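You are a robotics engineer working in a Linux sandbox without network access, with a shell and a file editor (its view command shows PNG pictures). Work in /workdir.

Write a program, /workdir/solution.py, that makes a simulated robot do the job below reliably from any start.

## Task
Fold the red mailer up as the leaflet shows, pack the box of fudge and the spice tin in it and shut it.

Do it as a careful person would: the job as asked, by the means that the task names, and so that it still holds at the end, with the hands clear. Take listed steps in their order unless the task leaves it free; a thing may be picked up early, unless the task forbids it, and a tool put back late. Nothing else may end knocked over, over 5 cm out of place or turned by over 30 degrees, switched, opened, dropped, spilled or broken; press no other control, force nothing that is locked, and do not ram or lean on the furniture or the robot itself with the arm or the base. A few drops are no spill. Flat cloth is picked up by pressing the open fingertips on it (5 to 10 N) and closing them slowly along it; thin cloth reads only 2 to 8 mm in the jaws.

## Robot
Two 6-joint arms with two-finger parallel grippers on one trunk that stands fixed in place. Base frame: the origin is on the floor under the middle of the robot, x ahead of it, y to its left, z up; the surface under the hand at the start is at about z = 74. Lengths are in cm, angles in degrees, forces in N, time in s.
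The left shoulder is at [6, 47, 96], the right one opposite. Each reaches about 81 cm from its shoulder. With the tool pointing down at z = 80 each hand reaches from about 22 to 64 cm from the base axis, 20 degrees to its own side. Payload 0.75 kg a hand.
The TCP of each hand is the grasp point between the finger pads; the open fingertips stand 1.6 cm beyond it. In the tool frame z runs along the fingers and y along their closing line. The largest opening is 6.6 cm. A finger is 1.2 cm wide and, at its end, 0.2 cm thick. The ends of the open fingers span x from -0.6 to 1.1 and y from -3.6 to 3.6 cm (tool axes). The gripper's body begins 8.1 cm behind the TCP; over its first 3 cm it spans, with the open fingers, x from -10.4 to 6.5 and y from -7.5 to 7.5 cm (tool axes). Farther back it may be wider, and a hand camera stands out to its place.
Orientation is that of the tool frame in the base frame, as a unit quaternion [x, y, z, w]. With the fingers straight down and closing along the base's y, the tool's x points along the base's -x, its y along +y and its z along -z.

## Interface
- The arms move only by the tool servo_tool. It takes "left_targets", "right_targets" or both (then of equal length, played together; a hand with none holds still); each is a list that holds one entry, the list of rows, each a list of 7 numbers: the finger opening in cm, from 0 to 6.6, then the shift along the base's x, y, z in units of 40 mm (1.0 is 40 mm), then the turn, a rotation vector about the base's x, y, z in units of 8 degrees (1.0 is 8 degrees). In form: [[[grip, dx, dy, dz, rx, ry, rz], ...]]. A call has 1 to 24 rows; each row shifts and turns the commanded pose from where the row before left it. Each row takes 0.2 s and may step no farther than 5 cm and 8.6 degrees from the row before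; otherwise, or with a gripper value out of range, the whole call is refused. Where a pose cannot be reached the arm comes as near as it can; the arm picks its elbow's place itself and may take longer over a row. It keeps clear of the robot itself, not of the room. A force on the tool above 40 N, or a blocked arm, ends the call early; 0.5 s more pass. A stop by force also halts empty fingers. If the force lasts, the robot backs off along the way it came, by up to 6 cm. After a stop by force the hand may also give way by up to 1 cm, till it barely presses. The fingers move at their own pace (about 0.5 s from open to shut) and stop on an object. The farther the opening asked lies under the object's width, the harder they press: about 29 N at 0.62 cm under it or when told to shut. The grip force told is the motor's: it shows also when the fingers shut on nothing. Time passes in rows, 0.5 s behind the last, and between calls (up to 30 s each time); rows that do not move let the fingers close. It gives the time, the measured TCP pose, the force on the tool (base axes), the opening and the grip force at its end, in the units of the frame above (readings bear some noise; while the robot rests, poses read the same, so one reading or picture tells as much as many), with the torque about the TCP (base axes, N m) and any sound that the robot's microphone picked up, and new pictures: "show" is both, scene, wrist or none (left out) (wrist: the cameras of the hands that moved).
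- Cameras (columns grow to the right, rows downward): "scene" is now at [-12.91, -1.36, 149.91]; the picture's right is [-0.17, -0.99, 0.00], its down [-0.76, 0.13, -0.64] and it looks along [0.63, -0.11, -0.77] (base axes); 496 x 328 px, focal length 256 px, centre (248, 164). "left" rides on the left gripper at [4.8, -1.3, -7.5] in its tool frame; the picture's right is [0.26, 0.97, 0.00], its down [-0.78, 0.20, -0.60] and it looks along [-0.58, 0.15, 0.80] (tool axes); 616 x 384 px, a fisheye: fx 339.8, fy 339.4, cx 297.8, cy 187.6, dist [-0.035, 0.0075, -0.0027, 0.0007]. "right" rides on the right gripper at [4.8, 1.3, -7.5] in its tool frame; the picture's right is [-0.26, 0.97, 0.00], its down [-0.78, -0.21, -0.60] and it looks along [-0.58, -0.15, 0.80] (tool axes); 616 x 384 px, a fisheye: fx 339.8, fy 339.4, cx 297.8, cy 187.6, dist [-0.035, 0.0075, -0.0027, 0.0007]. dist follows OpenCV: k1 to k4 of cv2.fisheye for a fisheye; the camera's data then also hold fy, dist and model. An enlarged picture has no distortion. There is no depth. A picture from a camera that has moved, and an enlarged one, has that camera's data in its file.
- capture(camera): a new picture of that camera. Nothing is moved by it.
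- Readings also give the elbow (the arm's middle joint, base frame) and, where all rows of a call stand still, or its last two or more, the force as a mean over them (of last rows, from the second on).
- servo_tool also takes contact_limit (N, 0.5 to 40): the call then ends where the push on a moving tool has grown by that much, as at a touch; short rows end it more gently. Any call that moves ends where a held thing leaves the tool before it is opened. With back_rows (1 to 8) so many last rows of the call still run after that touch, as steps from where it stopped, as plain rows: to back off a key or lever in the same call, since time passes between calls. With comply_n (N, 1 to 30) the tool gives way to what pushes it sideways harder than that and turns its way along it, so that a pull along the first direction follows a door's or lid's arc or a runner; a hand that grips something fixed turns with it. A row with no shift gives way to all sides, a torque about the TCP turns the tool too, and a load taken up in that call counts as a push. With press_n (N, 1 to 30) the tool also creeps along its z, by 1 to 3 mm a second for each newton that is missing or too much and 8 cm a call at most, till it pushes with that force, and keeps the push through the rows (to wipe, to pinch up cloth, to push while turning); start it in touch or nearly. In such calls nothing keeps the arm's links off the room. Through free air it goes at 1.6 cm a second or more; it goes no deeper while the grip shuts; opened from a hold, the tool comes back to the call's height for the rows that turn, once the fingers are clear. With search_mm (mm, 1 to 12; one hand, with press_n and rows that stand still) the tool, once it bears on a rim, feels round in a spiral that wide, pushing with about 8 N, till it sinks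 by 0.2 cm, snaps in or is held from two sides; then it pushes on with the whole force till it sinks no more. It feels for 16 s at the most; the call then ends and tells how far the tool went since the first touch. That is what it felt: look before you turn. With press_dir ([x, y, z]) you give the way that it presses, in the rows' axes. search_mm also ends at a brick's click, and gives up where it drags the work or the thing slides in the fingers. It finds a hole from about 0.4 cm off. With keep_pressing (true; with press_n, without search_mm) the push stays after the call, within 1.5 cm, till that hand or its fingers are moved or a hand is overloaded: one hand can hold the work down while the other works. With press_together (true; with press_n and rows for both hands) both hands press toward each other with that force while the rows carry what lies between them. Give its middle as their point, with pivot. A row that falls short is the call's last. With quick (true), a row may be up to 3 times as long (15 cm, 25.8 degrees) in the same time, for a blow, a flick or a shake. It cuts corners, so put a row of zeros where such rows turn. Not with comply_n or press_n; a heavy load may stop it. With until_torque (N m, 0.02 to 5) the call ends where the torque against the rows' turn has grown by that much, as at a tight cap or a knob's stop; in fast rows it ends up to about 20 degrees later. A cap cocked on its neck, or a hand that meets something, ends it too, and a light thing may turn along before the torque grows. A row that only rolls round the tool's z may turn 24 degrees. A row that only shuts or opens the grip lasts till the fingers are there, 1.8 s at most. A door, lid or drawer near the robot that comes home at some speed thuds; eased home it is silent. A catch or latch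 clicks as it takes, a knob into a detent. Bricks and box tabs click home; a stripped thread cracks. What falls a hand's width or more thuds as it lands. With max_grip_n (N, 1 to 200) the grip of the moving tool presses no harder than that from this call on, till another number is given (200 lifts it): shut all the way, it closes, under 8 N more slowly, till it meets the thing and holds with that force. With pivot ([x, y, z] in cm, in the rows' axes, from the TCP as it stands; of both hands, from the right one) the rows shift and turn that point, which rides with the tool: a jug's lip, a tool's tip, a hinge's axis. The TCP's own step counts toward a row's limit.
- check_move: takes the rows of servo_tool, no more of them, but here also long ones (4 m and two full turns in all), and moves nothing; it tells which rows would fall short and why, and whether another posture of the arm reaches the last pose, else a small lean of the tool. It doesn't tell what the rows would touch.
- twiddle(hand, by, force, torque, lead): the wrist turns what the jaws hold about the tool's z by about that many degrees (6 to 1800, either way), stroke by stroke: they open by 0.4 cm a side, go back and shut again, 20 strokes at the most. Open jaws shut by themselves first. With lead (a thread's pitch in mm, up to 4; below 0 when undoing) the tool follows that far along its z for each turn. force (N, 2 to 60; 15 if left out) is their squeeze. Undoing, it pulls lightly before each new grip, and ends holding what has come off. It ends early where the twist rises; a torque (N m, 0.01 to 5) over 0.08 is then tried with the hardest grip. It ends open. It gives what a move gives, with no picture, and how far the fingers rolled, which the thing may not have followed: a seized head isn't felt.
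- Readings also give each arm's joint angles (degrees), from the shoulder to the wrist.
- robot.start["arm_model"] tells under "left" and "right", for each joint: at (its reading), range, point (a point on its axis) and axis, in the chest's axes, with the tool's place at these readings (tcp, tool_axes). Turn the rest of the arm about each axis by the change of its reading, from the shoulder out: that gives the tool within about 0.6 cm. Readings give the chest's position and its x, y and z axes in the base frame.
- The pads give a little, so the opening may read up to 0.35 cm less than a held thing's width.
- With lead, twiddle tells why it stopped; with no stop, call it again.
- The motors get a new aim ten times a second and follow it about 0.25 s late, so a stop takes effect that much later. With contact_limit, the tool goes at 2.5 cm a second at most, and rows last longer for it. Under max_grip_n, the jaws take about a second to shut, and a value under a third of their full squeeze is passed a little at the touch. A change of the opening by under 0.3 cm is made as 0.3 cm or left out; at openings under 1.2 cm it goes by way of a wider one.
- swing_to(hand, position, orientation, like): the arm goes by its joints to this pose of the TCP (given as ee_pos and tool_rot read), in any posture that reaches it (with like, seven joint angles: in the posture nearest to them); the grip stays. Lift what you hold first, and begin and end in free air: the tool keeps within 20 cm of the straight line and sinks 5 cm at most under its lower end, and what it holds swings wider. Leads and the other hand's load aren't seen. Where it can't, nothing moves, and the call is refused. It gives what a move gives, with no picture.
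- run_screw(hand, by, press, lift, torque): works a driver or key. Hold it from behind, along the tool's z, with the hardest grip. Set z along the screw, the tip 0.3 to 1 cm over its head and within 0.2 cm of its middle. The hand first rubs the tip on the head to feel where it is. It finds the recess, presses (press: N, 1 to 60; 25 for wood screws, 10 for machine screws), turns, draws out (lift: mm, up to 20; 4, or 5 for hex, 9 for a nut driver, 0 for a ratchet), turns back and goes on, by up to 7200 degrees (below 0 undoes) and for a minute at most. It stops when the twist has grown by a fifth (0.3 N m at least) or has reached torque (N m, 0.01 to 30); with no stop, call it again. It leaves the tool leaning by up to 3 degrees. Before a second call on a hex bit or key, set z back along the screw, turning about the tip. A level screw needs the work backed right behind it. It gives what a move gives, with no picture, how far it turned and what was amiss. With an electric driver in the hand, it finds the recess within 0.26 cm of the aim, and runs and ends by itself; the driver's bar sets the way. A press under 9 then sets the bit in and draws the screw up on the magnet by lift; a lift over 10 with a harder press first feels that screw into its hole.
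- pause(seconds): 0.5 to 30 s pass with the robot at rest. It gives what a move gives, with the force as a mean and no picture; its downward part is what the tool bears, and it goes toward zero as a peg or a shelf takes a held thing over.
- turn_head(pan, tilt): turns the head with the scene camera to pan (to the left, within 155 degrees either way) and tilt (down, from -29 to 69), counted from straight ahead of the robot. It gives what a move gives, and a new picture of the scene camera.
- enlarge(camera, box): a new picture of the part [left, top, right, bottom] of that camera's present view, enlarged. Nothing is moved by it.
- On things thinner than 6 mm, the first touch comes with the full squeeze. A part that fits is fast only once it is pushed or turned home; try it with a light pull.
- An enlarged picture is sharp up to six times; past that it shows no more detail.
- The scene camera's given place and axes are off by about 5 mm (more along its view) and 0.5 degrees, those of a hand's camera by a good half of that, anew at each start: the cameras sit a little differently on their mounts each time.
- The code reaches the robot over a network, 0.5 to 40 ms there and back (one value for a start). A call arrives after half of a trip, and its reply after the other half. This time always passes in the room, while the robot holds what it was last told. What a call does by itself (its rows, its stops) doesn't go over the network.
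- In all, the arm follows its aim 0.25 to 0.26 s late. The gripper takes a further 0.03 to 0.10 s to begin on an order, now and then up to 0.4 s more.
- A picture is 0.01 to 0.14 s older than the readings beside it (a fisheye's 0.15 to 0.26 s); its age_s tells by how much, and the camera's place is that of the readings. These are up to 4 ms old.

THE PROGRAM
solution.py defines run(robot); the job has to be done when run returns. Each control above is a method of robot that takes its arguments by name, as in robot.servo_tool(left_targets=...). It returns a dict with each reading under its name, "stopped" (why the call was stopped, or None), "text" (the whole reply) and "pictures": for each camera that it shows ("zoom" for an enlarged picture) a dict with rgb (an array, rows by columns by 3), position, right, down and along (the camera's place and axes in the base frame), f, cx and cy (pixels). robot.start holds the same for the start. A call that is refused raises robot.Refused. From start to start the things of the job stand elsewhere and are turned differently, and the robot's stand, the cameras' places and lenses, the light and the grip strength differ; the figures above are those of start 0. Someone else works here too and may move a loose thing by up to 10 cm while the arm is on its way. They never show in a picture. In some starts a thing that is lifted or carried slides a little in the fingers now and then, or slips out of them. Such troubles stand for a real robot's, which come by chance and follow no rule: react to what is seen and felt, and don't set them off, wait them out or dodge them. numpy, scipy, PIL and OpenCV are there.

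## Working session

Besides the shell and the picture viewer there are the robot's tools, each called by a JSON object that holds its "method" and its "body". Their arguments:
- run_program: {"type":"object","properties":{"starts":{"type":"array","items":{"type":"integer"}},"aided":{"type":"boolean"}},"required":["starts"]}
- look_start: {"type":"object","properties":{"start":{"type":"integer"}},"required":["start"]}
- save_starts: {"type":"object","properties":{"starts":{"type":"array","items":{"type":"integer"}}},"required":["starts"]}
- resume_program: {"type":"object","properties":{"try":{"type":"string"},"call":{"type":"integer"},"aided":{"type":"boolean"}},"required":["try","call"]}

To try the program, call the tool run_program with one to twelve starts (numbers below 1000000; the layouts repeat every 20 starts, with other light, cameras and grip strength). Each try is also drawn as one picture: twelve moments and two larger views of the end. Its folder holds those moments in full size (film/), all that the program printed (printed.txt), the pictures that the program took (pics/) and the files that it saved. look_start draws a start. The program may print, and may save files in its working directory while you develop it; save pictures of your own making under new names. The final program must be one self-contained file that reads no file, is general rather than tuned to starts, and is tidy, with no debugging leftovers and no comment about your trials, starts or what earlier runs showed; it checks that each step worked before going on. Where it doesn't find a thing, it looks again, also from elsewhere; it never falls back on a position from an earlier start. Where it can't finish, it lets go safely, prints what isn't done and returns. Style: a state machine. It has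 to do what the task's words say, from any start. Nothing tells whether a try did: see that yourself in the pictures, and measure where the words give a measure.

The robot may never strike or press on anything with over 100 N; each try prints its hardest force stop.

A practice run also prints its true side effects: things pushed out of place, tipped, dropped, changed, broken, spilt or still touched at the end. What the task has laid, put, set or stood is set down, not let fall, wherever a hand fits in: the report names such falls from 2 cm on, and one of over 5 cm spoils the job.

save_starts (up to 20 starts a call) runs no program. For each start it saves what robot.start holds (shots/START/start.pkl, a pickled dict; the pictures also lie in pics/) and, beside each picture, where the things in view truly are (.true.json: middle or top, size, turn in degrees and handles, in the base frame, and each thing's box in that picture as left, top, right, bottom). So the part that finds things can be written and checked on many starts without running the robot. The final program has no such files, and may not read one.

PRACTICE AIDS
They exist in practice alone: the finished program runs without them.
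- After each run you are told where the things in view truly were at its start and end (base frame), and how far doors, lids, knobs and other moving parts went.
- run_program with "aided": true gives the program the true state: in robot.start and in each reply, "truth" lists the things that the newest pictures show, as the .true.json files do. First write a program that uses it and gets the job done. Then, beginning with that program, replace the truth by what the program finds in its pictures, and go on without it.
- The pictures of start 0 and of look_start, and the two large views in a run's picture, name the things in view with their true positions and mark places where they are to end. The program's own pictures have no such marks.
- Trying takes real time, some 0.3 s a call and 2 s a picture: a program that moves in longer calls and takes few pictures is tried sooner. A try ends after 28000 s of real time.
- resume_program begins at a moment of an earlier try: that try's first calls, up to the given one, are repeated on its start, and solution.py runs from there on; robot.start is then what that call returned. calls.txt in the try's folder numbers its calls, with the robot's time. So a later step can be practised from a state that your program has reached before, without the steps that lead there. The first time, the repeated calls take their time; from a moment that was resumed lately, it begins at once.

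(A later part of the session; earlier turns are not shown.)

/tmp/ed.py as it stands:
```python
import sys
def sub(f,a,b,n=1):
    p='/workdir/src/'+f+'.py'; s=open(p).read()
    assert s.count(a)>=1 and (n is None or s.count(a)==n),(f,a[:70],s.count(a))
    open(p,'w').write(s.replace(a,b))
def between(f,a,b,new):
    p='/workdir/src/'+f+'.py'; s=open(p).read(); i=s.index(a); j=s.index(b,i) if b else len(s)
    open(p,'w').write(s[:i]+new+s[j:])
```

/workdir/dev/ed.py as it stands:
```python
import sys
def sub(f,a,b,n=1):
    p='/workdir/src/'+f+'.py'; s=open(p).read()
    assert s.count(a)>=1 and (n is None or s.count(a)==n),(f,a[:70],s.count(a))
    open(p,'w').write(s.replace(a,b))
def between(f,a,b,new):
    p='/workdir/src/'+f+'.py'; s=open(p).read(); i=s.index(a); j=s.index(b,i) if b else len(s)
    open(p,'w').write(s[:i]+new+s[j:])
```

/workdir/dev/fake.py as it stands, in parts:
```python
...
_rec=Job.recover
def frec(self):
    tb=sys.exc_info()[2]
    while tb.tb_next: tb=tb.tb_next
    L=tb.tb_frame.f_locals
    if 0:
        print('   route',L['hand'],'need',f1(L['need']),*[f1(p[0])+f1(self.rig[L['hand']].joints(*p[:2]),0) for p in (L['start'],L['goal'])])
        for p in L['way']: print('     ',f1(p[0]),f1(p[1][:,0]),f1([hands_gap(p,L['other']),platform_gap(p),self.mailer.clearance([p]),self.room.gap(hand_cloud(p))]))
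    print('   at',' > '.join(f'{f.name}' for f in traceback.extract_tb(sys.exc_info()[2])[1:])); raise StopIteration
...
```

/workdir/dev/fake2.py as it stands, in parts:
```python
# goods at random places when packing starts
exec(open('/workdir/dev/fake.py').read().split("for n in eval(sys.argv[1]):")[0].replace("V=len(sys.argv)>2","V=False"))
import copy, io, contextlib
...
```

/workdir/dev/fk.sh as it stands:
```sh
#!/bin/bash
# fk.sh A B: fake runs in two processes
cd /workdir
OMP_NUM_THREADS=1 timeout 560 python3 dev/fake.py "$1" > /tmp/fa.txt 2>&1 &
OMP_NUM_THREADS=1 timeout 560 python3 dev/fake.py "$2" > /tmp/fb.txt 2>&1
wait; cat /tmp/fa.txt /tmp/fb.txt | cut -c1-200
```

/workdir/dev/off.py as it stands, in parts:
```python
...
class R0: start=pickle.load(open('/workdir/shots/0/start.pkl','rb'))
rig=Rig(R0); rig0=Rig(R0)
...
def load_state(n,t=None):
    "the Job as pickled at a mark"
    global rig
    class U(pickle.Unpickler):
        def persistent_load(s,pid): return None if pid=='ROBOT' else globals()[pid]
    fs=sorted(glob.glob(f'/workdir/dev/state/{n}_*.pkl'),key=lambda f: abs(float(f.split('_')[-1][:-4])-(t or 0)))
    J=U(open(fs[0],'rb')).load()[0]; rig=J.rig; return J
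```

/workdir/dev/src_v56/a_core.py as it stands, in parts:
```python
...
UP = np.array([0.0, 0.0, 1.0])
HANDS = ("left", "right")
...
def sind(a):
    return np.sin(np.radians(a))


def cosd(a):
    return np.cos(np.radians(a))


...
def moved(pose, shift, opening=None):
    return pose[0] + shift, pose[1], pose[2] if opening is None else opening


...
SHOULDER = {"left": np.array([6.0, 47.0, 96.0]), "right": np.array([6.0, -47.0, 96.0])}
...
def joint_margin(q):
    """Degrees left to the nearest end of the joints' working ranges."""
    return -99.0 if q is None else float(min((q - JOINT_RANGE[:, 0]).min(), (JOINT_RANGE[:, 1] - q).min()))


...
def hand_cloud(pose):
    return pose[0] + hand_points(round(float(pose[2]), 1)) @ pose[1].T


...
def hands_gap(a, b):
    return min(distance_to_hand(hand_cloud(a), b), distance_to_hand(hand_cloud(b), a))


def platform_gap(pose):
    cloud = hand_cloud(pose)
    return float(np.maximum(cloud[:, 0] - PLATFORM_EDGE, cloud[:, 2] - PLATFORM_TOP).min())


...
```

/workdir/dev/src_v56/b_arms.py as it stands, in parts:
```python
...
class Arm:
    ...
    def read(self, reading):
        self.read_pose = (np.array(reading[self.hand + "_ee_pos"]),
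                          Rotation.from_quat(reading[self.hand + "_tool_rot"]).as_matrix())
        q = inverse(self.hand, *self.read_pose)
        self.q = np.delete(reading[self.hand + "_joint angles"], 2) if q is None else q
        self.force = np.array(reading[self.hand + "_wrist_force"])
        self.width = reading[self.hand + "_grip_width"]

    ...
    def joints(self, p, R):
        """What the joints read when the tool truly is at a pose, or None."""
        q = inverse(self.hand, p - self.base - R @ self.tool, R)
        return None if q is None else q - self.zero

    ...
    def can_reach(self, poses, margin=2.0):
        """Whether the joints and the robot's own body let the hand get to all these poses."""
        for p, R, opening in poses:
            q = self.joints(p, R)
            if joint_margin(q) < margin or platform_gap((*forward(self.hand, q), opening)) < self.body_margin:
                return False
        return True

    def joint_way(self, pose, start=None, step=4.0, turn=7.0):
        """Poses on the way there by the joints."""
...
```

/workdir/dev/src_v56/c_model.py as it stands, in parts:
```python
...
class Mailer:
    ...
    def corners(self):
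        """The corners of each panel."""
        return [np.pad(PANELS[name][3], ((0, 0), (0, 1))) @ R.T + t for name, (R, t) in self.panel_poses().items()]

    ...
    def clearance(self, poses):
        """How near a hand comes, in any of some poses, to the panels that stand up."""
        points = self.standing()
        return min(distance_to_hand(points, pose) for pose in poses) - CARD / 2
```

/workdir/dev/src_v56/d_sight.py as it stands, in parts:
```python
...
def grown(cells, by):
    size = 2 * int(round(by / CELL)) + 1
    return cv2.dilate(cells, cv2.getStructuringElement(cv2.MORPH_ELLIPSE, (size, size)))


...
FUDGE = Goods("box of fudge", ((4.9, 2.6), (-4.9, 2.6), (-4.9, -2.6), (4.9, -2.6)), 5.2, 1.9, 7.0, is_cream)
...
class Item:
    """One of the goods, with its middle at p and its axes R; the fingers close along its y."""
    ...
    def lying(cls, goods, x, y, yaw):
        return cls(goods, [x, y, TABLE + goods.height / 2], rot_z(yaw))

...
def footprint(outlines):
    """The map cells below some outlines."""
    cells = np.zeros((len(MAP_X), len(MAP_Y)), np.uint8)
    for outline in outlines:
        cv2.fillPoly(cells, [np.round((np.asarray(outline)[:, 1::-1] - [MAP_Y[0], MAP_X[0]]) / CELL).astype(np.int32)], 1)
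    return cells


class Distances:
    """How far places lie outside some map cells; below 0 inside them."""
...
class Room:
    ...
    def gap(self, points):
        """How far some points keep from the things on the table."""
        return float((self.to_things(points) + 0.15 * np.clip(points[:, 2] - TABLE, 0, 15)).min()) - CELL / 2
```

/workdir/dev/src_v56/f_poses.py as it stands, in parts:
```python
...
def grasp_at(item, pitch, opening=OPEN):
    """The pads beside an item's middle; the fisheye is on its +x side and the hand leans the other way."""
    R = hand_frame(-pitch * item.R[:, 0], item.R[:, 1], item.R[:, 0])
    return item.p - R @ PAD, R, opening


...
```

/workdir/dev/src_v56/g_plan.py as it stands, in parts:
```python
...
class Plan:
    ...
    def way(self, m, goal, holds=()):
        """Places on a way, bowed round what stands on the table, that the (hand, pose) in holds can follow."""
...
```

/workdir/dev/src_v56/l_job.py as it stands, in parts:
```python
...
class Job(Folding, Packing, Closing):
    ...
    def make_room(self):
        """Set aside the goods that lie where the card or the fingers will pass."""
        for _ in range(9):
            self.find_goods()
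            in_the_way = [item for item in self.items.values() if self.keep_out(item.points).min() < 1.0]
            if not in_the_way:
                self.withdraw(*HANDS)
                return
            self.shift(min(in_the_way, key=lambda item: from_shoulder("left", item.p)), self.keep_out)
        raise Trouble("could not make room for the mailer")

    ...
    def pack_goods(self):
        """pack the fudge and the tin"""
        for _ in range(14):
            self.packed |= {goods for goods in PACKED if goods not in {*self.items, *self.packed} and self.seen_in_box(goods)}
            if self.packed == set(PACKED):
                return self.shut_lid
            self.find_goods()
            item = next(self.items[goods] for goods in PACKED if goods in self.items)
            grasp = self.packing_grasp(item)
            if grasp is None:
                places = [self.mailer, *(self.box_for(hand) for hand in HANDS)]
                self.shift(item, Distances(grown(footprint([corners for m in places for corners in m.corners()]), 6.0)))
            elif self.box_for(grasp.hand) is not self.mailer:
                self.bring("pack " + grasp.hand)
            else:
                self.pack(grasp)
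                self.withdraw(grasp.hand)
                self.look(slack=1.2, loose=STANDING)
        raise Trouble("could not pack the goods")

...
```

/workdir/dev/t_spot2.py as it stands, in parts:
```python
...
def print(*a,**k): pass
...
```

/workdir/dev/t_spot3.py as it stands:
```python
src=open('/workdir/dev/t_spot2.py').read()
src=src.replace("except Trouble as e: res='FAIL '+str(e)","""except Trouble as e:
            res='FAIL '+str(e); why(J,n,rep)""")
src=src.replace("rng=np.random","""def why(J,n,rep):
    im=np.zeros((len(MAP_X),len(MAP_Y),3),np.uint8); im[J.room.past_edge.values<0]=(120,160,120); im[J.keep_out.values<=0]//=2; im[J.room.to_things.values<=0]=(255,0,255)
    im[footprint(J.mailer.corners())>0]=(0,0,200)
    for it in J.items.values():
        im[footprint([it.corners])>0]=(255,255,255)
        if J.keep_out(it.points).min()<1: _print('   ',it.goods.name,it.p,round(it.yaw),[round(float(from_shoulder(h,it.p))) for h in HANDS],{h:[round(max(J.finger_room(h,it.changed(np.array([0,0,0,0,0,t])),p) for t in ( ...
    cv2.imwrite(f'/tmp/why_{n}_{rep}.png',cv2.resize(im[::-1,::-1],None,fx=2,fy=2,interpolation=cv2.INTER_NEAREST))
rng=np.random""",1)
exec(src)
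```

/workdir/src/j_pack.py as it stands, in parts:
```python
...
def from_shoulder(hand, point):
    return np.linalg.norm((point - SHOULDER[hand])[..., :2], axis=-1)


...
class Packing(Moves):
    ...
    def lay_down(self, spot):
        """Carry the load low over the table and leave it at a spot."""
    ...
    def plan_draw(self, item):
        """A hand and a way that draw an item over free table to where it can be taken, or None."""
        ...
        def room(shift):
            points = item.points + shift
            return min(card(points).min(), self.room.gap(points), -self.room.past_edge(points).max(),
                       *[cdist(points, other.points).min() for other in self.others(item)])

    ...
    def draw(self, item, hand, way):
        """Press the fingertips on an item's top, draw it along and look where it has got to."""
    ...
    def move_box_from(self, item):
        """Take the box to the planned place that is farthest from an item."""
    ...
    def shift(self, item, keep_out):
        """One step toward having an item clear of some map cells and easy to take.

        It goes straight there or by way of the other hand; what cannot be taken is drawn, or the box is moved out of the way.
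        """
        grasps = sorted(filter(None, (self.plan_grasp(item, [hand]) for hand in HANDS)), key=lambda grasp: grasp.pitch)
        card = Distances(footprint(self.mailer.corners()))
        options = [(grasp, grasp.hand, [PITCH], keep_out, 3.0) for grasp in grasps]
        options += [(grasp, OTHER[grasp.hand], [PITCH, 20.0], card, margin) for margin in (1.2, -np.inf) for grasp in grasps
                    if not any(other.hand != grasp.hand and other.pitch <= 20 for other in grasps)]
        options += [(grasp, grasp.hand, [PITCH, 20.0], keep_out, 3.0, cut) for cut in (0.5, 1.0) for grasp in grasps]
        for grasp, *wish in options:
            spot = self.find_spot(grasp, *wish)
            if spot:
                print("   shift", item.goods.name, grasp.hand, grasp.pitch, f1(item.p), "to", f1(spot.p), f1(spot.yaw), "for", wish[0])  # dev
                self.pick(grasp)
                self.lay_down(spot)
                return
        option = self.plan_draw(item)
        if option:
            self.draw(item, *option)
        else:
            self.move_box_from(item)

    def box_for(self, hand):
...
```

View /tmp/m.png

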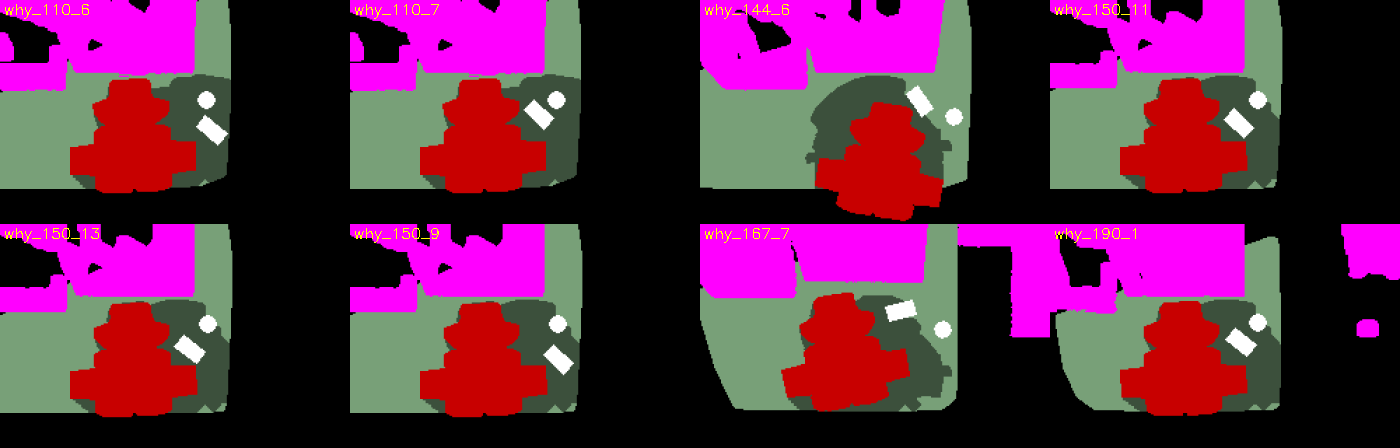

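```bash
cd /workdir; python3 - <<'E'
exec(open('/workdir/dev/ed.py').read())
f='j_pack'
sub(f,'''        """One step toward having an item clear of some map cells and easy to take.

        It goes straight there or by way of the other hand; what cannot be taken is drawn, or the box is moved out of the way.
''','''        """One step toward having an item clear of some map cells and easy to take; tells whether there was any.

        It goes straight there or by way of the other hand; what cannot be taken is drawn.
''')
sub(f,'''                self.lay_down(spot)
                return
        option = self.plan_draw(item)
        if option:
            self.draw(item, *option)
        else:
            self.move_box_from(item)
''','''                self.lay_down(spot)
                return True
        option = self.plan_draw(item)
        if option:
            self.draw(item, *option)
        return bool(option)
''')
f='l_job'
sub(f,'''            self.shift(min(in_the_way, key=lambda item: from_shoulder("left", item.p)), self.keep_out)
''','''            in_the_way.sort(key=lambda item: from_shoulder("left", item.p))
            if not any(self.shift(item, self.keep_out) for item in in_the_way):
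                self.move_box_from(in_the_way[0])
''')
sub(f,'''                self.shift(item, Distances(grown(footprint([corners for m in places for corners in m.corners()]), 6.0)))
''','''                if not self.shift(item, Distances(grown(footprint([corners for m in places for corners in m.corners()]), 6.0))):
                    self.move_box_from(item)
''')
E
grep -n "self.shift(" src/*.py
rm -f /tmp/why_*; (OMP_NUM_THREADS=1 timeout 550 python3 dev/t_spot3.py "range(140,168)" 16 > /tmp/a.txt 2>&1 &  OMP_NUM_THREADS=1 timeout 550 python3 dev/t_spot3.py "[1032,*range(168,200),*range(110,136)]" 10 > /tmp/b.txt 2>&1; wait; cat /tmp/a.txt /tmp/b.txt | grep "FAIL\|^    \|Counter\|Error\|^1[159]0 10 dge")
```

```text
src/l_job.py:43:            if not any(self.shift(item, self.keep_out) for item in in_the_way):
src/l_job.py:171:                if not self.shift(item, Distances(grown(footprint([corners for m in places for corners in m.corners()]), 6.0))):
    box of fudge [53.39 -8.83 74.95] 34 [73, 61] {'left': [-1.0, -1.0, -1.0, -1.0, -1.0], 'right': [-1.0, -1.0, -1.0, -1.0, -1.0]}
144 4 dge@(53,-9) FAIL the box of fudge is out of reach tin:r(48,-21) 0.3s
150 10 dge@(49,2) ok dge:r>(40,1) dge:l(50,43) tin:r>(32,-5) tin:l(32,51) 0.5s
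150 10 dge@(47,-6) ok dge:r>(40,-1) dge:l(50,43) tin:r>(32,-5) tin:l(32,51) 0.3s
150 10 dge@(47,-6) ok draw dge:l(50,43) tin:r>(32,-5) tin:l(32,51) 0.4s
    box of fudge [41.28 -4.9  74.95] 46 [63, 55] {'left': [-1.0, -1.0, -1.0, -1.0, -1.0], 'right': [-1.0, -1.0, -1.0, -1.0, -1.0]}
150 10 dge@(41,-5) FAIL the box of fudge is out of reach tin:r>(28,-5) tin:l(44,43) 0.5s
150 10 dge@(48,3) ok dge:r>(40,1) dge:l(50,43) tin:r>(32,-5) tin:l(32,51) 0.3s
    box of fudge [45.55  2.35 74.95] 47 [60, 63] {'left': [-1.0, -1.0, -1.0, -1.0, -1.0], 'right': [-1.0, -1.0, -1.0, -1.0, -1.0]}
150 10 dge@(46,2) FAIL the box of fudge is out of reach tin:r>(32,-5) tin:l(44,43) 0.6s
    box of fudge [45.05  1.85 74.95] 50 [60, 63] {'left': [-1.0, -1.0, -1.0, -1.0, -1.0], 'right': [-1.0, -1.0, -1.0, -1.0, -1.0]}
150 10 dge@(45,2) FAIL the box of fudge is out of reach tin:r>(32,-5) tin:l(44,43) 0.6s
150 10 dge@(47,-5) ok dge:r>(40,-1) dge:l(50,43) tin:r>(32,-5) tin:l(32,51) 0.3s
    box of fudge [58.76 -2.18 74.95] 106 [72, 69] {'left': [-1.0, -1.0, -1.0, -1.0, -1.0], 'right': [-1.0, -1.0, -1.0, -1.0, -1.0]}
167 7 dge@(59,-2) FAIL the box of fudge is out of reach tin:r(52,-17) 0.4s
Counter({'ok': 315, 'FAIL the box of fudge is out of reach': 5, 'tight': 0})
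    box of fudge [47.52  1.37 74.95] 50 [62, 64] {'left': [-1.0, -1.0, -1.0, -1.0, -1.0], 'right': [-1.0, -1.0, -1.0, -1.0, -1.0]}
190 10 dge@(48,1) FAIL the box of fudge is out of reach tin:r>(32,-5) tin:l(44,43) 0.6s
190 10 dge@(40,-6) ok dge:r>(36,-3) dge:l(50,43) tin:r>(32,-5) tin:l(32,51) 0.3s
190 10 dge@(46,2) ok dge:r>(40,1) dge:l(50,43) tin:r>(32,-5) tin:l(32,51) 0.4s
190 10 dge@(47,-6) ok dge:r>(40,-1) dge:l(50,43) tin:r>(32,-5) tin:l(32,51) 0.3s
190 10 dge@(41,-6) ok dge:r>(40,-1) dge:l(50,43) tin:r>(32,-5) tin:l(32,51) 0.3s
110 10 dge@(43,-6) ok tin:r>(32,-5) tin:l(44,43) draw dge:r>(40,-1) dge:l(48,51) 0.6s
    box of fudge [48.9   2.17 74.95] 47 [62, 65] {'left': [-1.0, -1.0, -1.0, -1.0, -1.0], 'right': [-1.0, -1.0, -1.0, -1.0, -1.0]}
110 10 dge@(49,2) FAIL the box of fudge is out of reach tin:r>(32,-5) tin:l(44,43) 0.6s
Counter({'ok': 318, 'tight': 8, 'FAIL the box of fudge is out of reach': 2})
```

```bash
cd /workdir; cat > /tmp/t.py <<'E'
exec(open('/workdir/dev/off.py').read())
J=load_state(150,0)
for hand in HANDS:
  for d in (48,52,55,58,62,66):
    a0=50*(1 if hand=='right' else -1); p=SHOULDER[hand][:2]+d*np.array([cosd(a0),sind(a0)])
    row=''
    for t in range(-180,180,5):
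        it=Item.lying(FUDGE,*p,a0+t); ok=[k for k,pitch in enumerate((13,20,27,33,38)) if J.rig[hand].can_reach([pose:=grasp_at(it,pitch),moved(pose,4*UP),moved(pose,9*UP)],4)]
        row+=str(ok[0]) if ok else '.'
        if t==-5: row+='|'
    print(hand[0],d,row)
print(R0.start['arm_model']['right'])
E
python3 /tmp/t.py; sed -n 1,60p src/f_poses.py; grep -n "def can_reach" -A14 src/b_arms.py; grep -n "def joint_margin" -B2 -A6 src/a_core.py src/b_arms.py
```

```text
l 48 00000000000000000000000000000000001.|..1000000000000000000000000000000000
l 52 00000000000000000000000000000000001.|..2000000000000000000000000000000000
l 55 ...........000000000000000000000001.|..200000000000000000000000..........
l 58 ...................0000000000000002.|..2000000000000000..................
l 62 .........................2111100002.|..3000011112........................
l 66 .............................433223.|..322334............................
r 48 00000000000000000000000000000000001.|..1000000000000000000000000000000000
r 52 00000000000000000000000000000000002.|..1000000000000000000000000000000000
r 55 ...........000000000000000000000002.|..200000000000000000000000..........
r 58 ..................00000000000000002.|..2000000000000000..................
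r 62 ........................32111000002.|..2000011112........................
r 66 .............................332223.|..322233............................
{'at': [41.74, 12.59, 0.0, 87.87, 0.02, 80.24, 41.62], 'range': [[-175.0, 175.0], [-104.0, 70.0], [0.0, 0.0], [2.0, 178.0], [-175.0, 175.0], [-105.0, 126.0], [-175.0, 175.0]], 'point': [[6.0, -47.0, -4.8], [6.0, -47.0, 0.0], [6.0, -47.0, 0.0], [15.21, -38.78, 27.98], [29.89, -25.68, 24.35], [37.23, -19.14, 22.54], [37.13, -19.22, 12.06]], 'axis': [[0.0, 0.0, 1.0], [-0.6658, 0.7461, 0.0], [0.0, 0.0, 0.0], [-0.6658, 0.7461, 0.0], [0.7338, 0.6547, -0.1815], [-0.6657, 0.7462, 0.0004], [-0.0094, -0.0078, -0.9999]], 'slides': [False, False, False, False, False, False, False], 'tcp': [37.05, -19.29, 2.56], 'tool_axes': [[-1.0, -0.0012, 0.0086], [-0.0013, 1.0, -0.0078], [-0.0086, -0.0078, -0.9999]]}


# --------------------------------------------------------------------------
# Hand poses on the mailer m; level vectors and spots are in its own axes
# --------------------------------------------------------------------------
HAND_OF = {"L": "left", "R": "right"}
OTHER = {"left": "right", "right": "left", "L": "R", "R": "L"}

Fold = namedtuple("Fold", "name hinge out length camera lean opening force")
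FRONT_WALL = Fold("front", (3.5, -5.4), (0, -1), 6.5, (-1, 0), (8, -9), OPEN, 12.5)
FRONT_EDGE = FRONT_WALL._replace(lean=(1, -11))
BACK_EARS = {side: Fold("back ear " + side, (s * 8.48, 7.2), (s, 0), 4.97, (0, -1), (13 * s, 0), 3.2, 8) for side, s in SIDES.items()}
SIDE_WALLS = {side: Fold("inner " + side, (s * 15.33, -0.5), (s, 0), 6.95, (0, 1), (9 * s, -3), 4.6, 10) for side, s in SIDES.items()}

Pin = namedtuple("Pin", "hand spot lean roll")
FRONT_PINS = Pin("left", (2.5, 3.3), (-20, 20), 270), Pin("left", (-4.0, 3.3), (-20, 20), 270)
EAR_PINS = {"R": Pin("left", (-4.0, 2.0), (-18, 0), 345), "L": Pin("right", (4.0, 2.0), (18, 0), 195)}

FRONT_CREASE, EAR_CREASE, FRONT_REST, BACK_HALFWAY, FLAP_ANGLE = 149.0, 162.0, 86.0, 37.0, 114.0
WIDE = 5.9
FIRST_PINCHES = {"L": ((1.8, 3.2), 18), "R": ((1.8, 3.2), 5)}
SECOND_PINCH = (3.2, 3.1), 30

WING_SWEEP = ((4.5, -2.8, 1.5), (4.5, -0.8, 2.0), (4.4, 1.0, 3.6), (3.8, 2.5, 5.4), (2.5, 3.7, 6.2), (0.8, 4.2, 6.2),
              (-1.0, 3.6, 5.6), (-2.4, 2.3, 3.8), (-2.9, 1.2, 2.0), (-2.9, 0.3, SHUT))
WING_LEAVING = ((-2.9, 1.2, 2.0), (-2.4, 2.2, 3.6), (-1.4, 3.1, 5.0), (0.2, 3.6, 5.0), (1.8, 3.3, 5.0), (7.0, 3.0, 5.0))
EAR_SWEEP = ((4.0, -2.1, SHUT), (4.0, -0.4, 1.2), (3.9, 0.8, 2.2), (3.2, 2.2, 3.6), (1.8, 3.3, 4.7), (0.2, 3.6, 5.0),
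             (-1.4, 3.1, 4.5), (-2.4, 2.2, 3.5), (-2.9, 1.2, 2.0), (-2.9, 0.3, SHUT))
FLAP_SWEEP = ((4.8, -2.8, 1.5), (4.8, -0.8, 2.0), (4.8, 1.4, 4.0), (4.5, 3.3, 6.0), (3.4, 4.7, OPEN), (1.8, 5.1, OPEN), (0.0, 4.8, 6.2))
FLAP_SPOT, FLAP_LOOSE = 0.5, 65.0
LID_UP, FLAP_IN, TUCKED = 15, 62, 67

PAD = TIP - [0.0, 0.0, 0.65]
PITCH = 13.0
PACKED = {FUDGE: (-3.3, 0.45, 9.0), TIN: (3.5, 0.4, -9.0)}


def toward_shoulder(hand, point):
    return unit((SHOULDER[hand] - point) * [1, 1, 0])


def frame(m, lean, closing, camera):
    return hand_frame(*(m.axes @ [*vector, 0.0] for vector in (lean, closing, camera)))


def carried(pose, m, place):
    """A pose that rides with the mailer from m to another place."""
    turn = place.axes @ m.axes.T
    return place.at(0, 0) + turn @ (pose[0] - m.at(0, 0)), turn @ pose[1], pose[2]


def pinning(m, pin):
    """Shut fingertips on the base."""
    return tips_at(m.at(*pin.spot, CARD), frame(m, pin.lean, (-sind(pin.roll), cosd(pin.roll)), (cosd(pin.roll), sind(pin.roll))))


def finger_at(m, fold, angle, gap=0.0, depth=0.0):
    """The outer finger bears on a panel that stands at an angle.

    The fingertip reaches past the panel's edge by depth; gap keeps the pad away from the panel.
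94:    def can_reach(self, poses, margin=2.0):
95-        """Whether the joints and the robot's own body let the hand get to all these poses."""
96-        for p, R, opening in poses:
97-            q = self.joints(p, R)
98-            if joint_margin(q) < margin or platform_gap((*forward(self.hand, q), opening)) < self.body_margin:
99-                return False
100-        return True
101-
102-    def joint_way(self, pose, start=None, step=4.0, turn=7.0):
103-        """Poses on the way there by the joints."""
104-        a, b = self.goal if start is None else self.solve(*start[:2]), self.solve(*pose[:2])
105-        probe = [self.place(a + (b - a) * k / 8) for k in range(9)]
106-        n = 8 * max(max(np.linalg.norm(y[0] - x[0]) / step, np.linalg.norm(to_rotvec(y[1] @ x[1].T)) / turn)
107-                    for x, y in zip(probe, probe[1:]))
108-        n = max(1, int(np.ceil(max(n, np.abs(b - a).max() / 12))))
src/a_core.py-157-
src/a_core.py-158-
src/a_core.py:159:def joint_margin(q):
src/a_core.py-160-    """Degrees left to the nearest end of the joints' working ranges."""
src/a_core.py-161-    return -99.0 if q is None else float(min((q - JOINT_RANGE[:, 0]).min(), (JOINT_RANGE[:, 1] - q).min()))
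src/a_core.py-162-
src/a_core.py-163-
src/a_core.py-164-# --------------------------------------------------------------------------
src/a_core.py-165-# The shape of a hand, for keeping clear
```

```bash
cd /workdir; dev/fk.sh "[0,2,4,7,8,10]" "[11,12,13,16,17,19]" | grep -v "^   \(shift\|carry\|search\)" | grep "==\|Trouble\|Not done\|mailer is\|Error\|  at\|calls" | cut -c1-160; python3 dev/final.py; diff dev/final_v56.py solution.py; awk 'length>160' solution.py | wc -l; cp -r src dev/src_v57
```

```text
== layout 0 (36.5 13.0 -60.0)
The mailer is folded, packed and shut.
   t 996 calls 434 pics 76 slides 1 cpu 20
== layout 2 (42.0 14.0 -65.0)
The mailer is folded, packed and shut.
   t 1043 calls 468 pics 76 slides 1 cpu 20
== layout 4 (23.0 5.5 -100.0)
The mailer is folded, packed and shut.
   t 1044 calls 462 pics 78 slides 2 cpu 21
== layout 7 (36.0 18.0 -80.0)
The mailer is folded, packed and shut.
   t 1084 calls 481 pics 76 slides 1 cpu 19
== layout 8 (28.5 -1.5 -118.0)
The mailer is folded, packed and shut.
   t 949 calls 414 pics 76 slides 2 cpu 17
== layout 10 (32.5 23.0 -88.0)
The mailer is folded, packed and shut.
   t 1102 calls 491 pics 76 slides 1 cpu 21
== layout 11 (42.0 8.5 -170.0)
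The mailer is folded, packed and shut.
   t 1074 calls 466 pics 78 slides 2 cpu 27
== layout 12 (40.5 21.0 -155.0)
Trouble at 'pack the fudge and the tin': found no free way for the left hand.
   at pack_goods > pack > bear > route
   t 605 calls 271 pics 42 slides 2 cpu 27
== layout 13 (31.5 8.5 -51.0)
The mailer is folded, packed and shut.
   t 983 calls 433 pics 76 slides 1 cpu 18
== layout 16 (30.0 20.0 -70.0)
The mailer is folded, packed and shut.
   t 1082 calls 484 pics 74 slides 1 cpu 19
== layout 17 (37.5 24.5 -82.0)
The mailer is folded, packed and shut.
   t 1102 calls 491 pics 76 slides 1 cpu 19
== layout 19 (29.0 22.0 -80.0)
The mailer is folded, packed and shut.
   t 1032 calls 462 pics 74 slides 1 cpu 18
unused global _
final built 2762 lines
2123,2124c2123,2124
<     def lies_safely(self, item, keep_out, margin):
<         """Whether an item would lie well on the table, clear of the other one and of some map cells."""
---
>     def lies_safely(self, item, keep_out, margin, cut):
>         """Whether an item would lie well on the table, clear of the other one and of some map cells, with the usual gaps less a cut."""
2126,2127c2126,2127
<         return (self.room.past_edge(points).max() < -2.0 and self.room.gap(points) > 2.5 and keep_out(points).min() > margin
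<                 and all(cdist(points, other.points).min() > 3.5 for other in self.others(item)))
---
>         gaps = [-self.room.past_edge(points).max() - 2.0, self.room.gap(points) - 2.5, keep_out(points).min() - margin]
>         return min(gaps) > -cut and all(cdist(points, other.points).min() > 3.5 - cut for other in self.others(item))
2129,2130c2129,2133
<     def find_spot(self, grasp, taker, pitches, keep_out, margin):
<         """The nearest place to set a grasped item down from which the hand `taker` can take it again, or None."""
---
>     def find_spot(self, grasp, taker, pitches, keep_out, margin, cut=0.0):
>         """The nearest place to set a grasped item down from which the hand `taker` can take it again, or None.
> 
>         With a cut, narrower and farther places will do, and the search is finer.
>         """
2132a2136
>         stride, turns = (2, range(-75, 76, 15)) if cut else (4, range(-60, 61, 30))
2138,2139c2142,2144
<         spots = np.stack(np.meshgrid(MAP_X[::4], MAP_Y[::4], [TABLE]), -1).reshape(-1, 3)
<         spots = spots[(self.room.past_edge(spots) < -4.5) & (from_shoulder(hand, spots) < 60) & (from_shoulder(taker, spots) < 59)]
---
>         spots = np.stack(np.meshgrid(MAP_X[::stride], MAP_Y[::stride], [TABLE]), -1).reshape(-1, 3)
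>         reach = np.maximum(from_shoulder(hand, spots), from_shoulder(taker, spots) + 1)
>         spots = spots[(self.room.past_edge(spots) < cut - 4.5) & (keep_out(spots) > margin) & (reach < 60 + 4 * cut)]
2142,2143c2147,2149
<             for placed in sorted((Item.lying(item.goods, *spot[:2], away + turn) for turn in range(-60, 61, 30)), key=twist):
<                 if self.lies_safely(placed, keep_out, margin) and self.finger_room(hand, placed, pitch) > 1.5 and self.plan_grasp(placed, [taker], pitches):
---
>             options = [Item.lying(item.goods, *spot[:2], away + turn) for turn in turns]
>             for placed in sorted((option for option in options if self.lies_safely(option, keep_out, margin, cut)), key=twist):
>                 if self.finger_room(hand, placed, pitch) > 1.5 - 0.6 * cut and self.plan_grasp(placed, [taker], pitches):
2278c2284
<         """One step toward having an item clear of some map cells and easy to take.
---
>         """One step toward having an item clear of some map cells and easy to take; tells whether there was any.
2280c2286
<         It goes straight there or by way of the other hand; what cannot be taken is drawn, or the box is moved out of the way.
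---
>         It goes straight there or by way of the other hand; what cannot be taken is drawn.
2285c2291,2293
<         options += [(grasp, OTHER[grasp.hand], [PITCH, 20.0], card, margin) for margin in (1.2, -np.inf) for grasp in grasps]
---
>         options += [(grasp, OTHER[grasp.hand], [PITCH, 20.0], card, margin) for margin in (1.2, -np.inf) for grasp in grasps
>                     if not any(other.hand != grasp.hand and other.pitch <= 20 for other in grasps)]
>         options += [(grasp, grasp.hand, [PITCH, 20.0], keep_out, 3.0, cut) for cut in (0.5, 1.0) for grasp in grasps]
2291c2299
<                 return
---
>                 return True
2295,2296c2303
<         else:
<             self.move_box_from(item)
---
>         return bool(option)
2531c2538,2540
<             self.shift(min(in_the_way, key=lambda item: from_shoulder("left", item.p)), self.keep_out)
---
>             in_the_way.sort(key=lambda item: from_shoulder("left", item.p))
>             if not any(self.shift(item, self.keep_out) for item in in_the_way):
>                 self.move_box_from(in_the_way[0])
2658c2667,2668
<                 self.shift(item, Distances(grown(footprint([corners for m in places for corners in m.corners()]), 6.0)))
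---
>                 if not self.shift(item, Distances(grown(footprint([corners for m in places for corners in m.corners()]), 6.0))):
>                     self.move_box_from(item)
2
```

```bash
cd /workdir; timeout 200 python3 dev/fake.py "[12]" | cut -c1-200 | tail -14; mv src src_new; cp -r dev/src_v56 src; timeout 200 python3 dev/fake.py "[12]" | cut -c1-200 | tail -14; rm -r src; mv src_new src; diff -r src dev/src_v57 && echo restored; for s in 12 32 52 72 112 152 172 192; do for d in runs/*_start$s; do [ -f $d/log.txt ] && grep -l "64.0 41.0" $d/log.txt; done; done 2>/dev/null
```

```text
== layout 12 (40.5 21.0 -155.0)
   shift box of fudge left 13.0 (25.4 -4.3 75.0) to (64.0 39.0 75.0) (-67.9) for left
   on table t 23 gap 6.6 plat 3.7 room -1.2 joint 5  (40.5 21.0 -155.0)
   carry rows 36 high 0 max 3.5 edge 0 013333333333321000
Trouble at 'pack the fudge and the tin': found no free way for the left hand.
   at pack_goods > pack > bear > route
   t 605 calls 271 pics 42 slides 2 cpu 25
== layout 12 (40.5 21.0 -155.0)
   shift box of fudge left 13.0 (25.4 -4.3 75.0) to (64.0 39.0 75.0) (-67.9) for left
   on table t 23 gap 6.6 plat 3.7 room -1.2 joint 5  (40.5 21.0 -155.0)
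   carry rows 36 high 0 max 3.5 edge 0 013333333333321000
Trouble at 'pack the fudge and the tin': found no free way for the left hand.
   at pack_goods > pack > bear > route
   t 605 calls 271 pics 42 slides 2 cpu 25
restored
runs/050_start112/log.txt
runs/059_start172/log.txt
runs/060_start192/log.txt
```

```bash
cd /workdir; for r in 050_start112 059_start172 060_start192; do echo == $r; grep -n "Trouble\|shift\|mailer is\|Not done" runs/$r/log.txt | cut -c1-160; done; cat > /tmp/t.py <<'E'
import sys
sys.argv=['x','[12]']
src=open('/workdir/dev/fake.py').read()
src=src.replace("    if 0:\n        print('   route'","    dbg(self,L)\n    if 0:\n        print('   route'")
src=src.replace("def frec(self):","""def dbg(self,L):
    arm=L['arm']; print('need',L['need'],'start',L['start'][0],f1(arm.joints(*L['start'][:2]),0),'goal',L['goal'][0],f1(arm.joints(*L['goal'][:2]),0),'mailer',self.mailer.x,self.mailer.y,self.mailer.yaw)
    print('reach',[int(arm.can_reach([p])) for p in L['poses']])
    for pose in arm.joint_way(L['goal'],L['start']):
        pose=L['aloft'](pose); pts=pose[0]+L['load']@pose[1].T; P=moved(pose,0,5.2)
        print(f1(pose[0]),f1([hands_gap(P,L['other']),platform_gap(P),self.mailer.clearance([P]),self.room.gap(hand_cloud(P)),cdist(pts,L['card']).min(),self.room.gap(pts),joint_margin(arm.joints(*pose[:2]))]))
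    im=draw(cam,self.room,4); cv2.imwrite('/tmp/m.png',im)
def frec(self):""")
exec(src)
E
python3 /tmp/t.py | cut -c1-200
```

```text
== 050_start112
8:   shift box of fudge left 13.0 (25.6 -4.4 75.0) to (64.0 41.0 75.0) (54.1) for left
17:   shift spice tin right 13.0 (43.2 -20.8 74.9) to (46.0 -23.0 75.0) (-29.0) for right
323:The mailer is folded, packed and shut.
== 059_start172
8:   shift box of fudge left 13.0 (25.5 -4.2 75.0) to (64.0 41.0 75.0) (54.1) for left
17:   shift spice tin right 13.0 (43.0 -20.5 75.0) to (46.0 -23.0 75.0) (-29.0) for right
370:Trouble at 'press the lid home': the lid did not stay down.
380:Trouble at 'press the lid home': the lid did not stay down.
394:Trouble at 'tuck in the flap, which came out again': a way is out of the left hand's reach.
408:Trouble at 'press the lid home': the lid did not stay down.
422:Trouble at 'tuck in the flap, which came out again': a way is out of the left hand's reach.
429:Not done: press the lid home, and all that follows.
== 060_start192
8:   shift box of fudge left 13.0 (25.5 -4.3 75.0) to (64.0 41.0 75.0) (54.1) for left
17:   shift spice tin right 13.0 (43.0 -20.5 75.0) to (44.0 -25.0 75.0) (-29.9) for right
400:The mailer is folded, packed and shut.
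== layout 12 (40.5 21.0 -155.0)
   shift box of fudge left 13.0 (25.4 -4.3 75.0) to (64.0 39.0 75.0) (-67.9) for left
   on table t 23 gap 6.6 plat 3.7 room -1.2 joint 5  (40.5 21.0 -155.0)
   carry rows 36 high 0 max 3.5 edge 0 013333333333321000
Trouble at 'pack the fudge and the tin': found no free way for the left hand.
need 1.648173195827831 start [63.83 39.42 79.35] (3 54 55 13 66 111) goal [32.51 23.62 79.5 ] (50 20 121 -24 41 -107) mailer 36.0 6.0 -85.0
reach [1, 1, 1, 1, 1, 1, 1, 1, 1, 1, 0, 1, 1, 1, 1, 1, 1, 1, 1, 1, 1, 1, 1, 1, 1]
(63.3 38.6 79.3) (57.9 37.7 22.4 4.5 26.2 9.1 12.4)
(62.8 37.9 79.3) (56.7 37.3 21.7 5.4 25.0 9.4 13.2)
(62.2 37.1 79.2) (55.5 37.0 21.1 6.0 23.8 9.8 14.0)
(61.7 36.4 79.2) (54.5 36.4 20.5 7.0 22.7 10.1 14.8)
(61.1 35.7 79.1) (53.6 35.7 19.8 7.3 21.7 10.4 15.6)
(60.5 35.0 79.1) (52.8 35.1 18.6 7.3 20.7 10.7 16.4)
(59.9 34.3 79.1) (52.1 34.6 17.4 7.3 19.8 11.0 17.2)
(59.2 33.7 79.2) (51.1 34.1 16.4 7.5 19.0 11.3 18.1)
(58.6 33.0 79.3) (49.9 33.7 15.5 7.6 18.2 11.5 19.0)
(57.9 32.4 79.3) (48.8 33.4 14.7 7.8 17.6 12.0 19.9)
(57.3 31.8 79.4) (47.9 33.2 14.0 7.8 17.0 11.6 20.8)
(56.6 31.2 79.5) (47.1 32.3 13.1 7.6 16.2 11.3 21.6)
(55.9 30.7 79.5) (46.4 31.5 11.9 7.6 15.1 10.6 22.4)
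(55.2 30.1 79.5) (45.5 30.8 10.8 7.7 14.1 10.2 23.3)
(54.4 29.6 79.5) (44.2 30.1 9.7 7.7 13.2 9.5 24.1)
(53.7 29.1 79.5) (43.1 29.5 8.8 8.0 12.5 9.2 24.8)
(53.0 28.6 79.5) (42.1 29.0 8.1 8.0 11.9 8.8 25.6)
(52.2 28.2 79.6) (41.2 28.1 7.6 8.4 11.4 8.5 26.5)
(51.5 27.7 79.6) (40.5 27.1 6.7 7.9 11.0 7.8 27.3)
(50.7 27.3 79.6) (40.0 26.2 5.1 7.7 10.8 7.4 28.1)
(50.0 26.9 79.6) (39.3 25.4 3.7 7.7 10.5 7.4 28.9)
(49.2 26.5 79.6) (38.4 24.7 2.3 7.4 10.1 7.1 29.6)
(48.4 26.2 79.5) (37.8 24.0 1.4 7.5 9.5 7.1 30.4)
(47.6 25.9 79.5) (37.2 23.0 0.7 7.5 8.7 7.2 31.1)
(46.8 25.5 79.4) (35.3 21.8 -0.2 7.4 7.8 6.9 31.8)
(46.0 25.3 79.4) (33.5 20.6 -1.0 7.4 6.6 7.2 32.5)
(45.3 25.0 79.3) (32.0 19.6 -0.2 7.9 5.5 7.1 33.2)
(44.5 24.7 79.2) (30.7 18.7 0.3 7.9 4.6 7.1 33.9)
(43.7 24.5 79.2) (29.7 17.9 -0.0 8.2 4.0 7.3 34.7)
(42.9 24.3 79.3) (29.0 17.1 -1.3 8.2 3.8 7.2 35.5)
(42.1 24.1 79.3) (28.7 16.3 -2.2 8.2 3.7 7.2 36.3)
(41.2 24.0 79.3) (28.5 15.3 -1.2 8.2 3.5 7.2 37.0)
(40.4 23.8 79.3) (28.0 14.3 -0.3 8.7 3.2 7.2 37.8)
(39.6 23.7 79.4) (28.0 13.5 -0.9 8.7 3.1 7.2 37.5)
(38.8 23.6 79.4) (28.2 11.9 -1.4 8.8 3.2 7.2 36.9)
(38.0 23.6 79.4) (28.7 10.0 -1.4 9.4 3.4 7.3 36.4)
(37.2 23.5 79.4) (29.4 8.2 -1.3 9.9 3.6 7.8 35.8)
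(36.4 23.5 79.4) (30.3 6.5 -0.5 9.9 3.9 7.8 35.2)
(35.7 23.5 79.4) (31.1 5.3 0.5 10.0 4.2 8.4 34.7)
(34.9 23.5 79.5) (31.2 4.3 1.8 10.3 4.7 8.9 34.1)
(34.1 23.5 79.5) (31.4 3.5 2.0 10.3 5.2 9.0 33.5)
(33.3 23.6 79.5) (31.8 2.6 2.0 10.7 5.8 9.6 33.0)
(32.5 23.6 79.5) (32.2 1.9 2.8 10.8 5.9 10.2 32.4)
   at pack_goods > pack > bear > route
   t 605 calls 271 pics 42 slides 2 cpu 24
```

View /tmp/m.png

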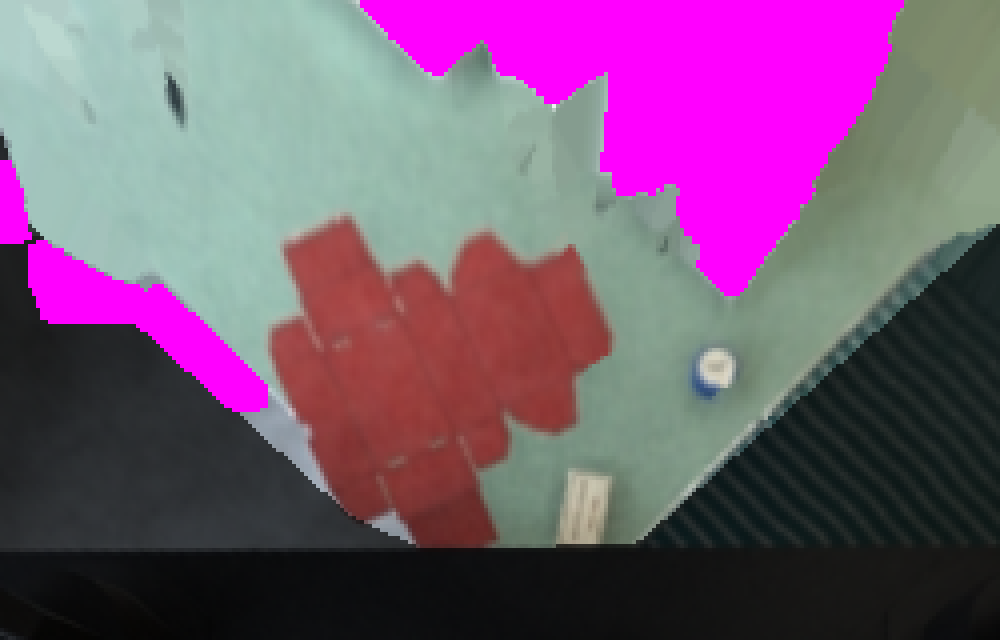

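```bash
cd /workdir; awk 'length>160 {print FILENAME": "FNR": "length}' solution.py; python3 -m py_compile solution.py && echo ok; grep -c "# dev\|truth" solution.py; cp solution.py dev/final_v57.py; head -30 solution.py
```

```text
solution.py: 1578: 163
solution.py: 2254: 161
ok
0
import re
from collections import Counter, namedtuple
from contextlib import contextmanager
from functools import lru_cache

import cv2
import numpy as np
from scipy.spatial.distance import cdist
from scipy.spatial.transform import Rotation

# --------------------------------------------------------------------------
# Geometry (cm and degrees throughout)
# --------------------------------------------------------------------------
TABLE = 74.0
UP = np.array([0.0, 0.0, 1.0])
HANDS = ("left", "right")


class Trouble(Exception):
    """A step did not go as planned."""


def unit(v):
    v = np.asarray(v, float)
    return v / np.linalg.norm(v)


def sind(a):
    return np.sin(np.radians(a))
```

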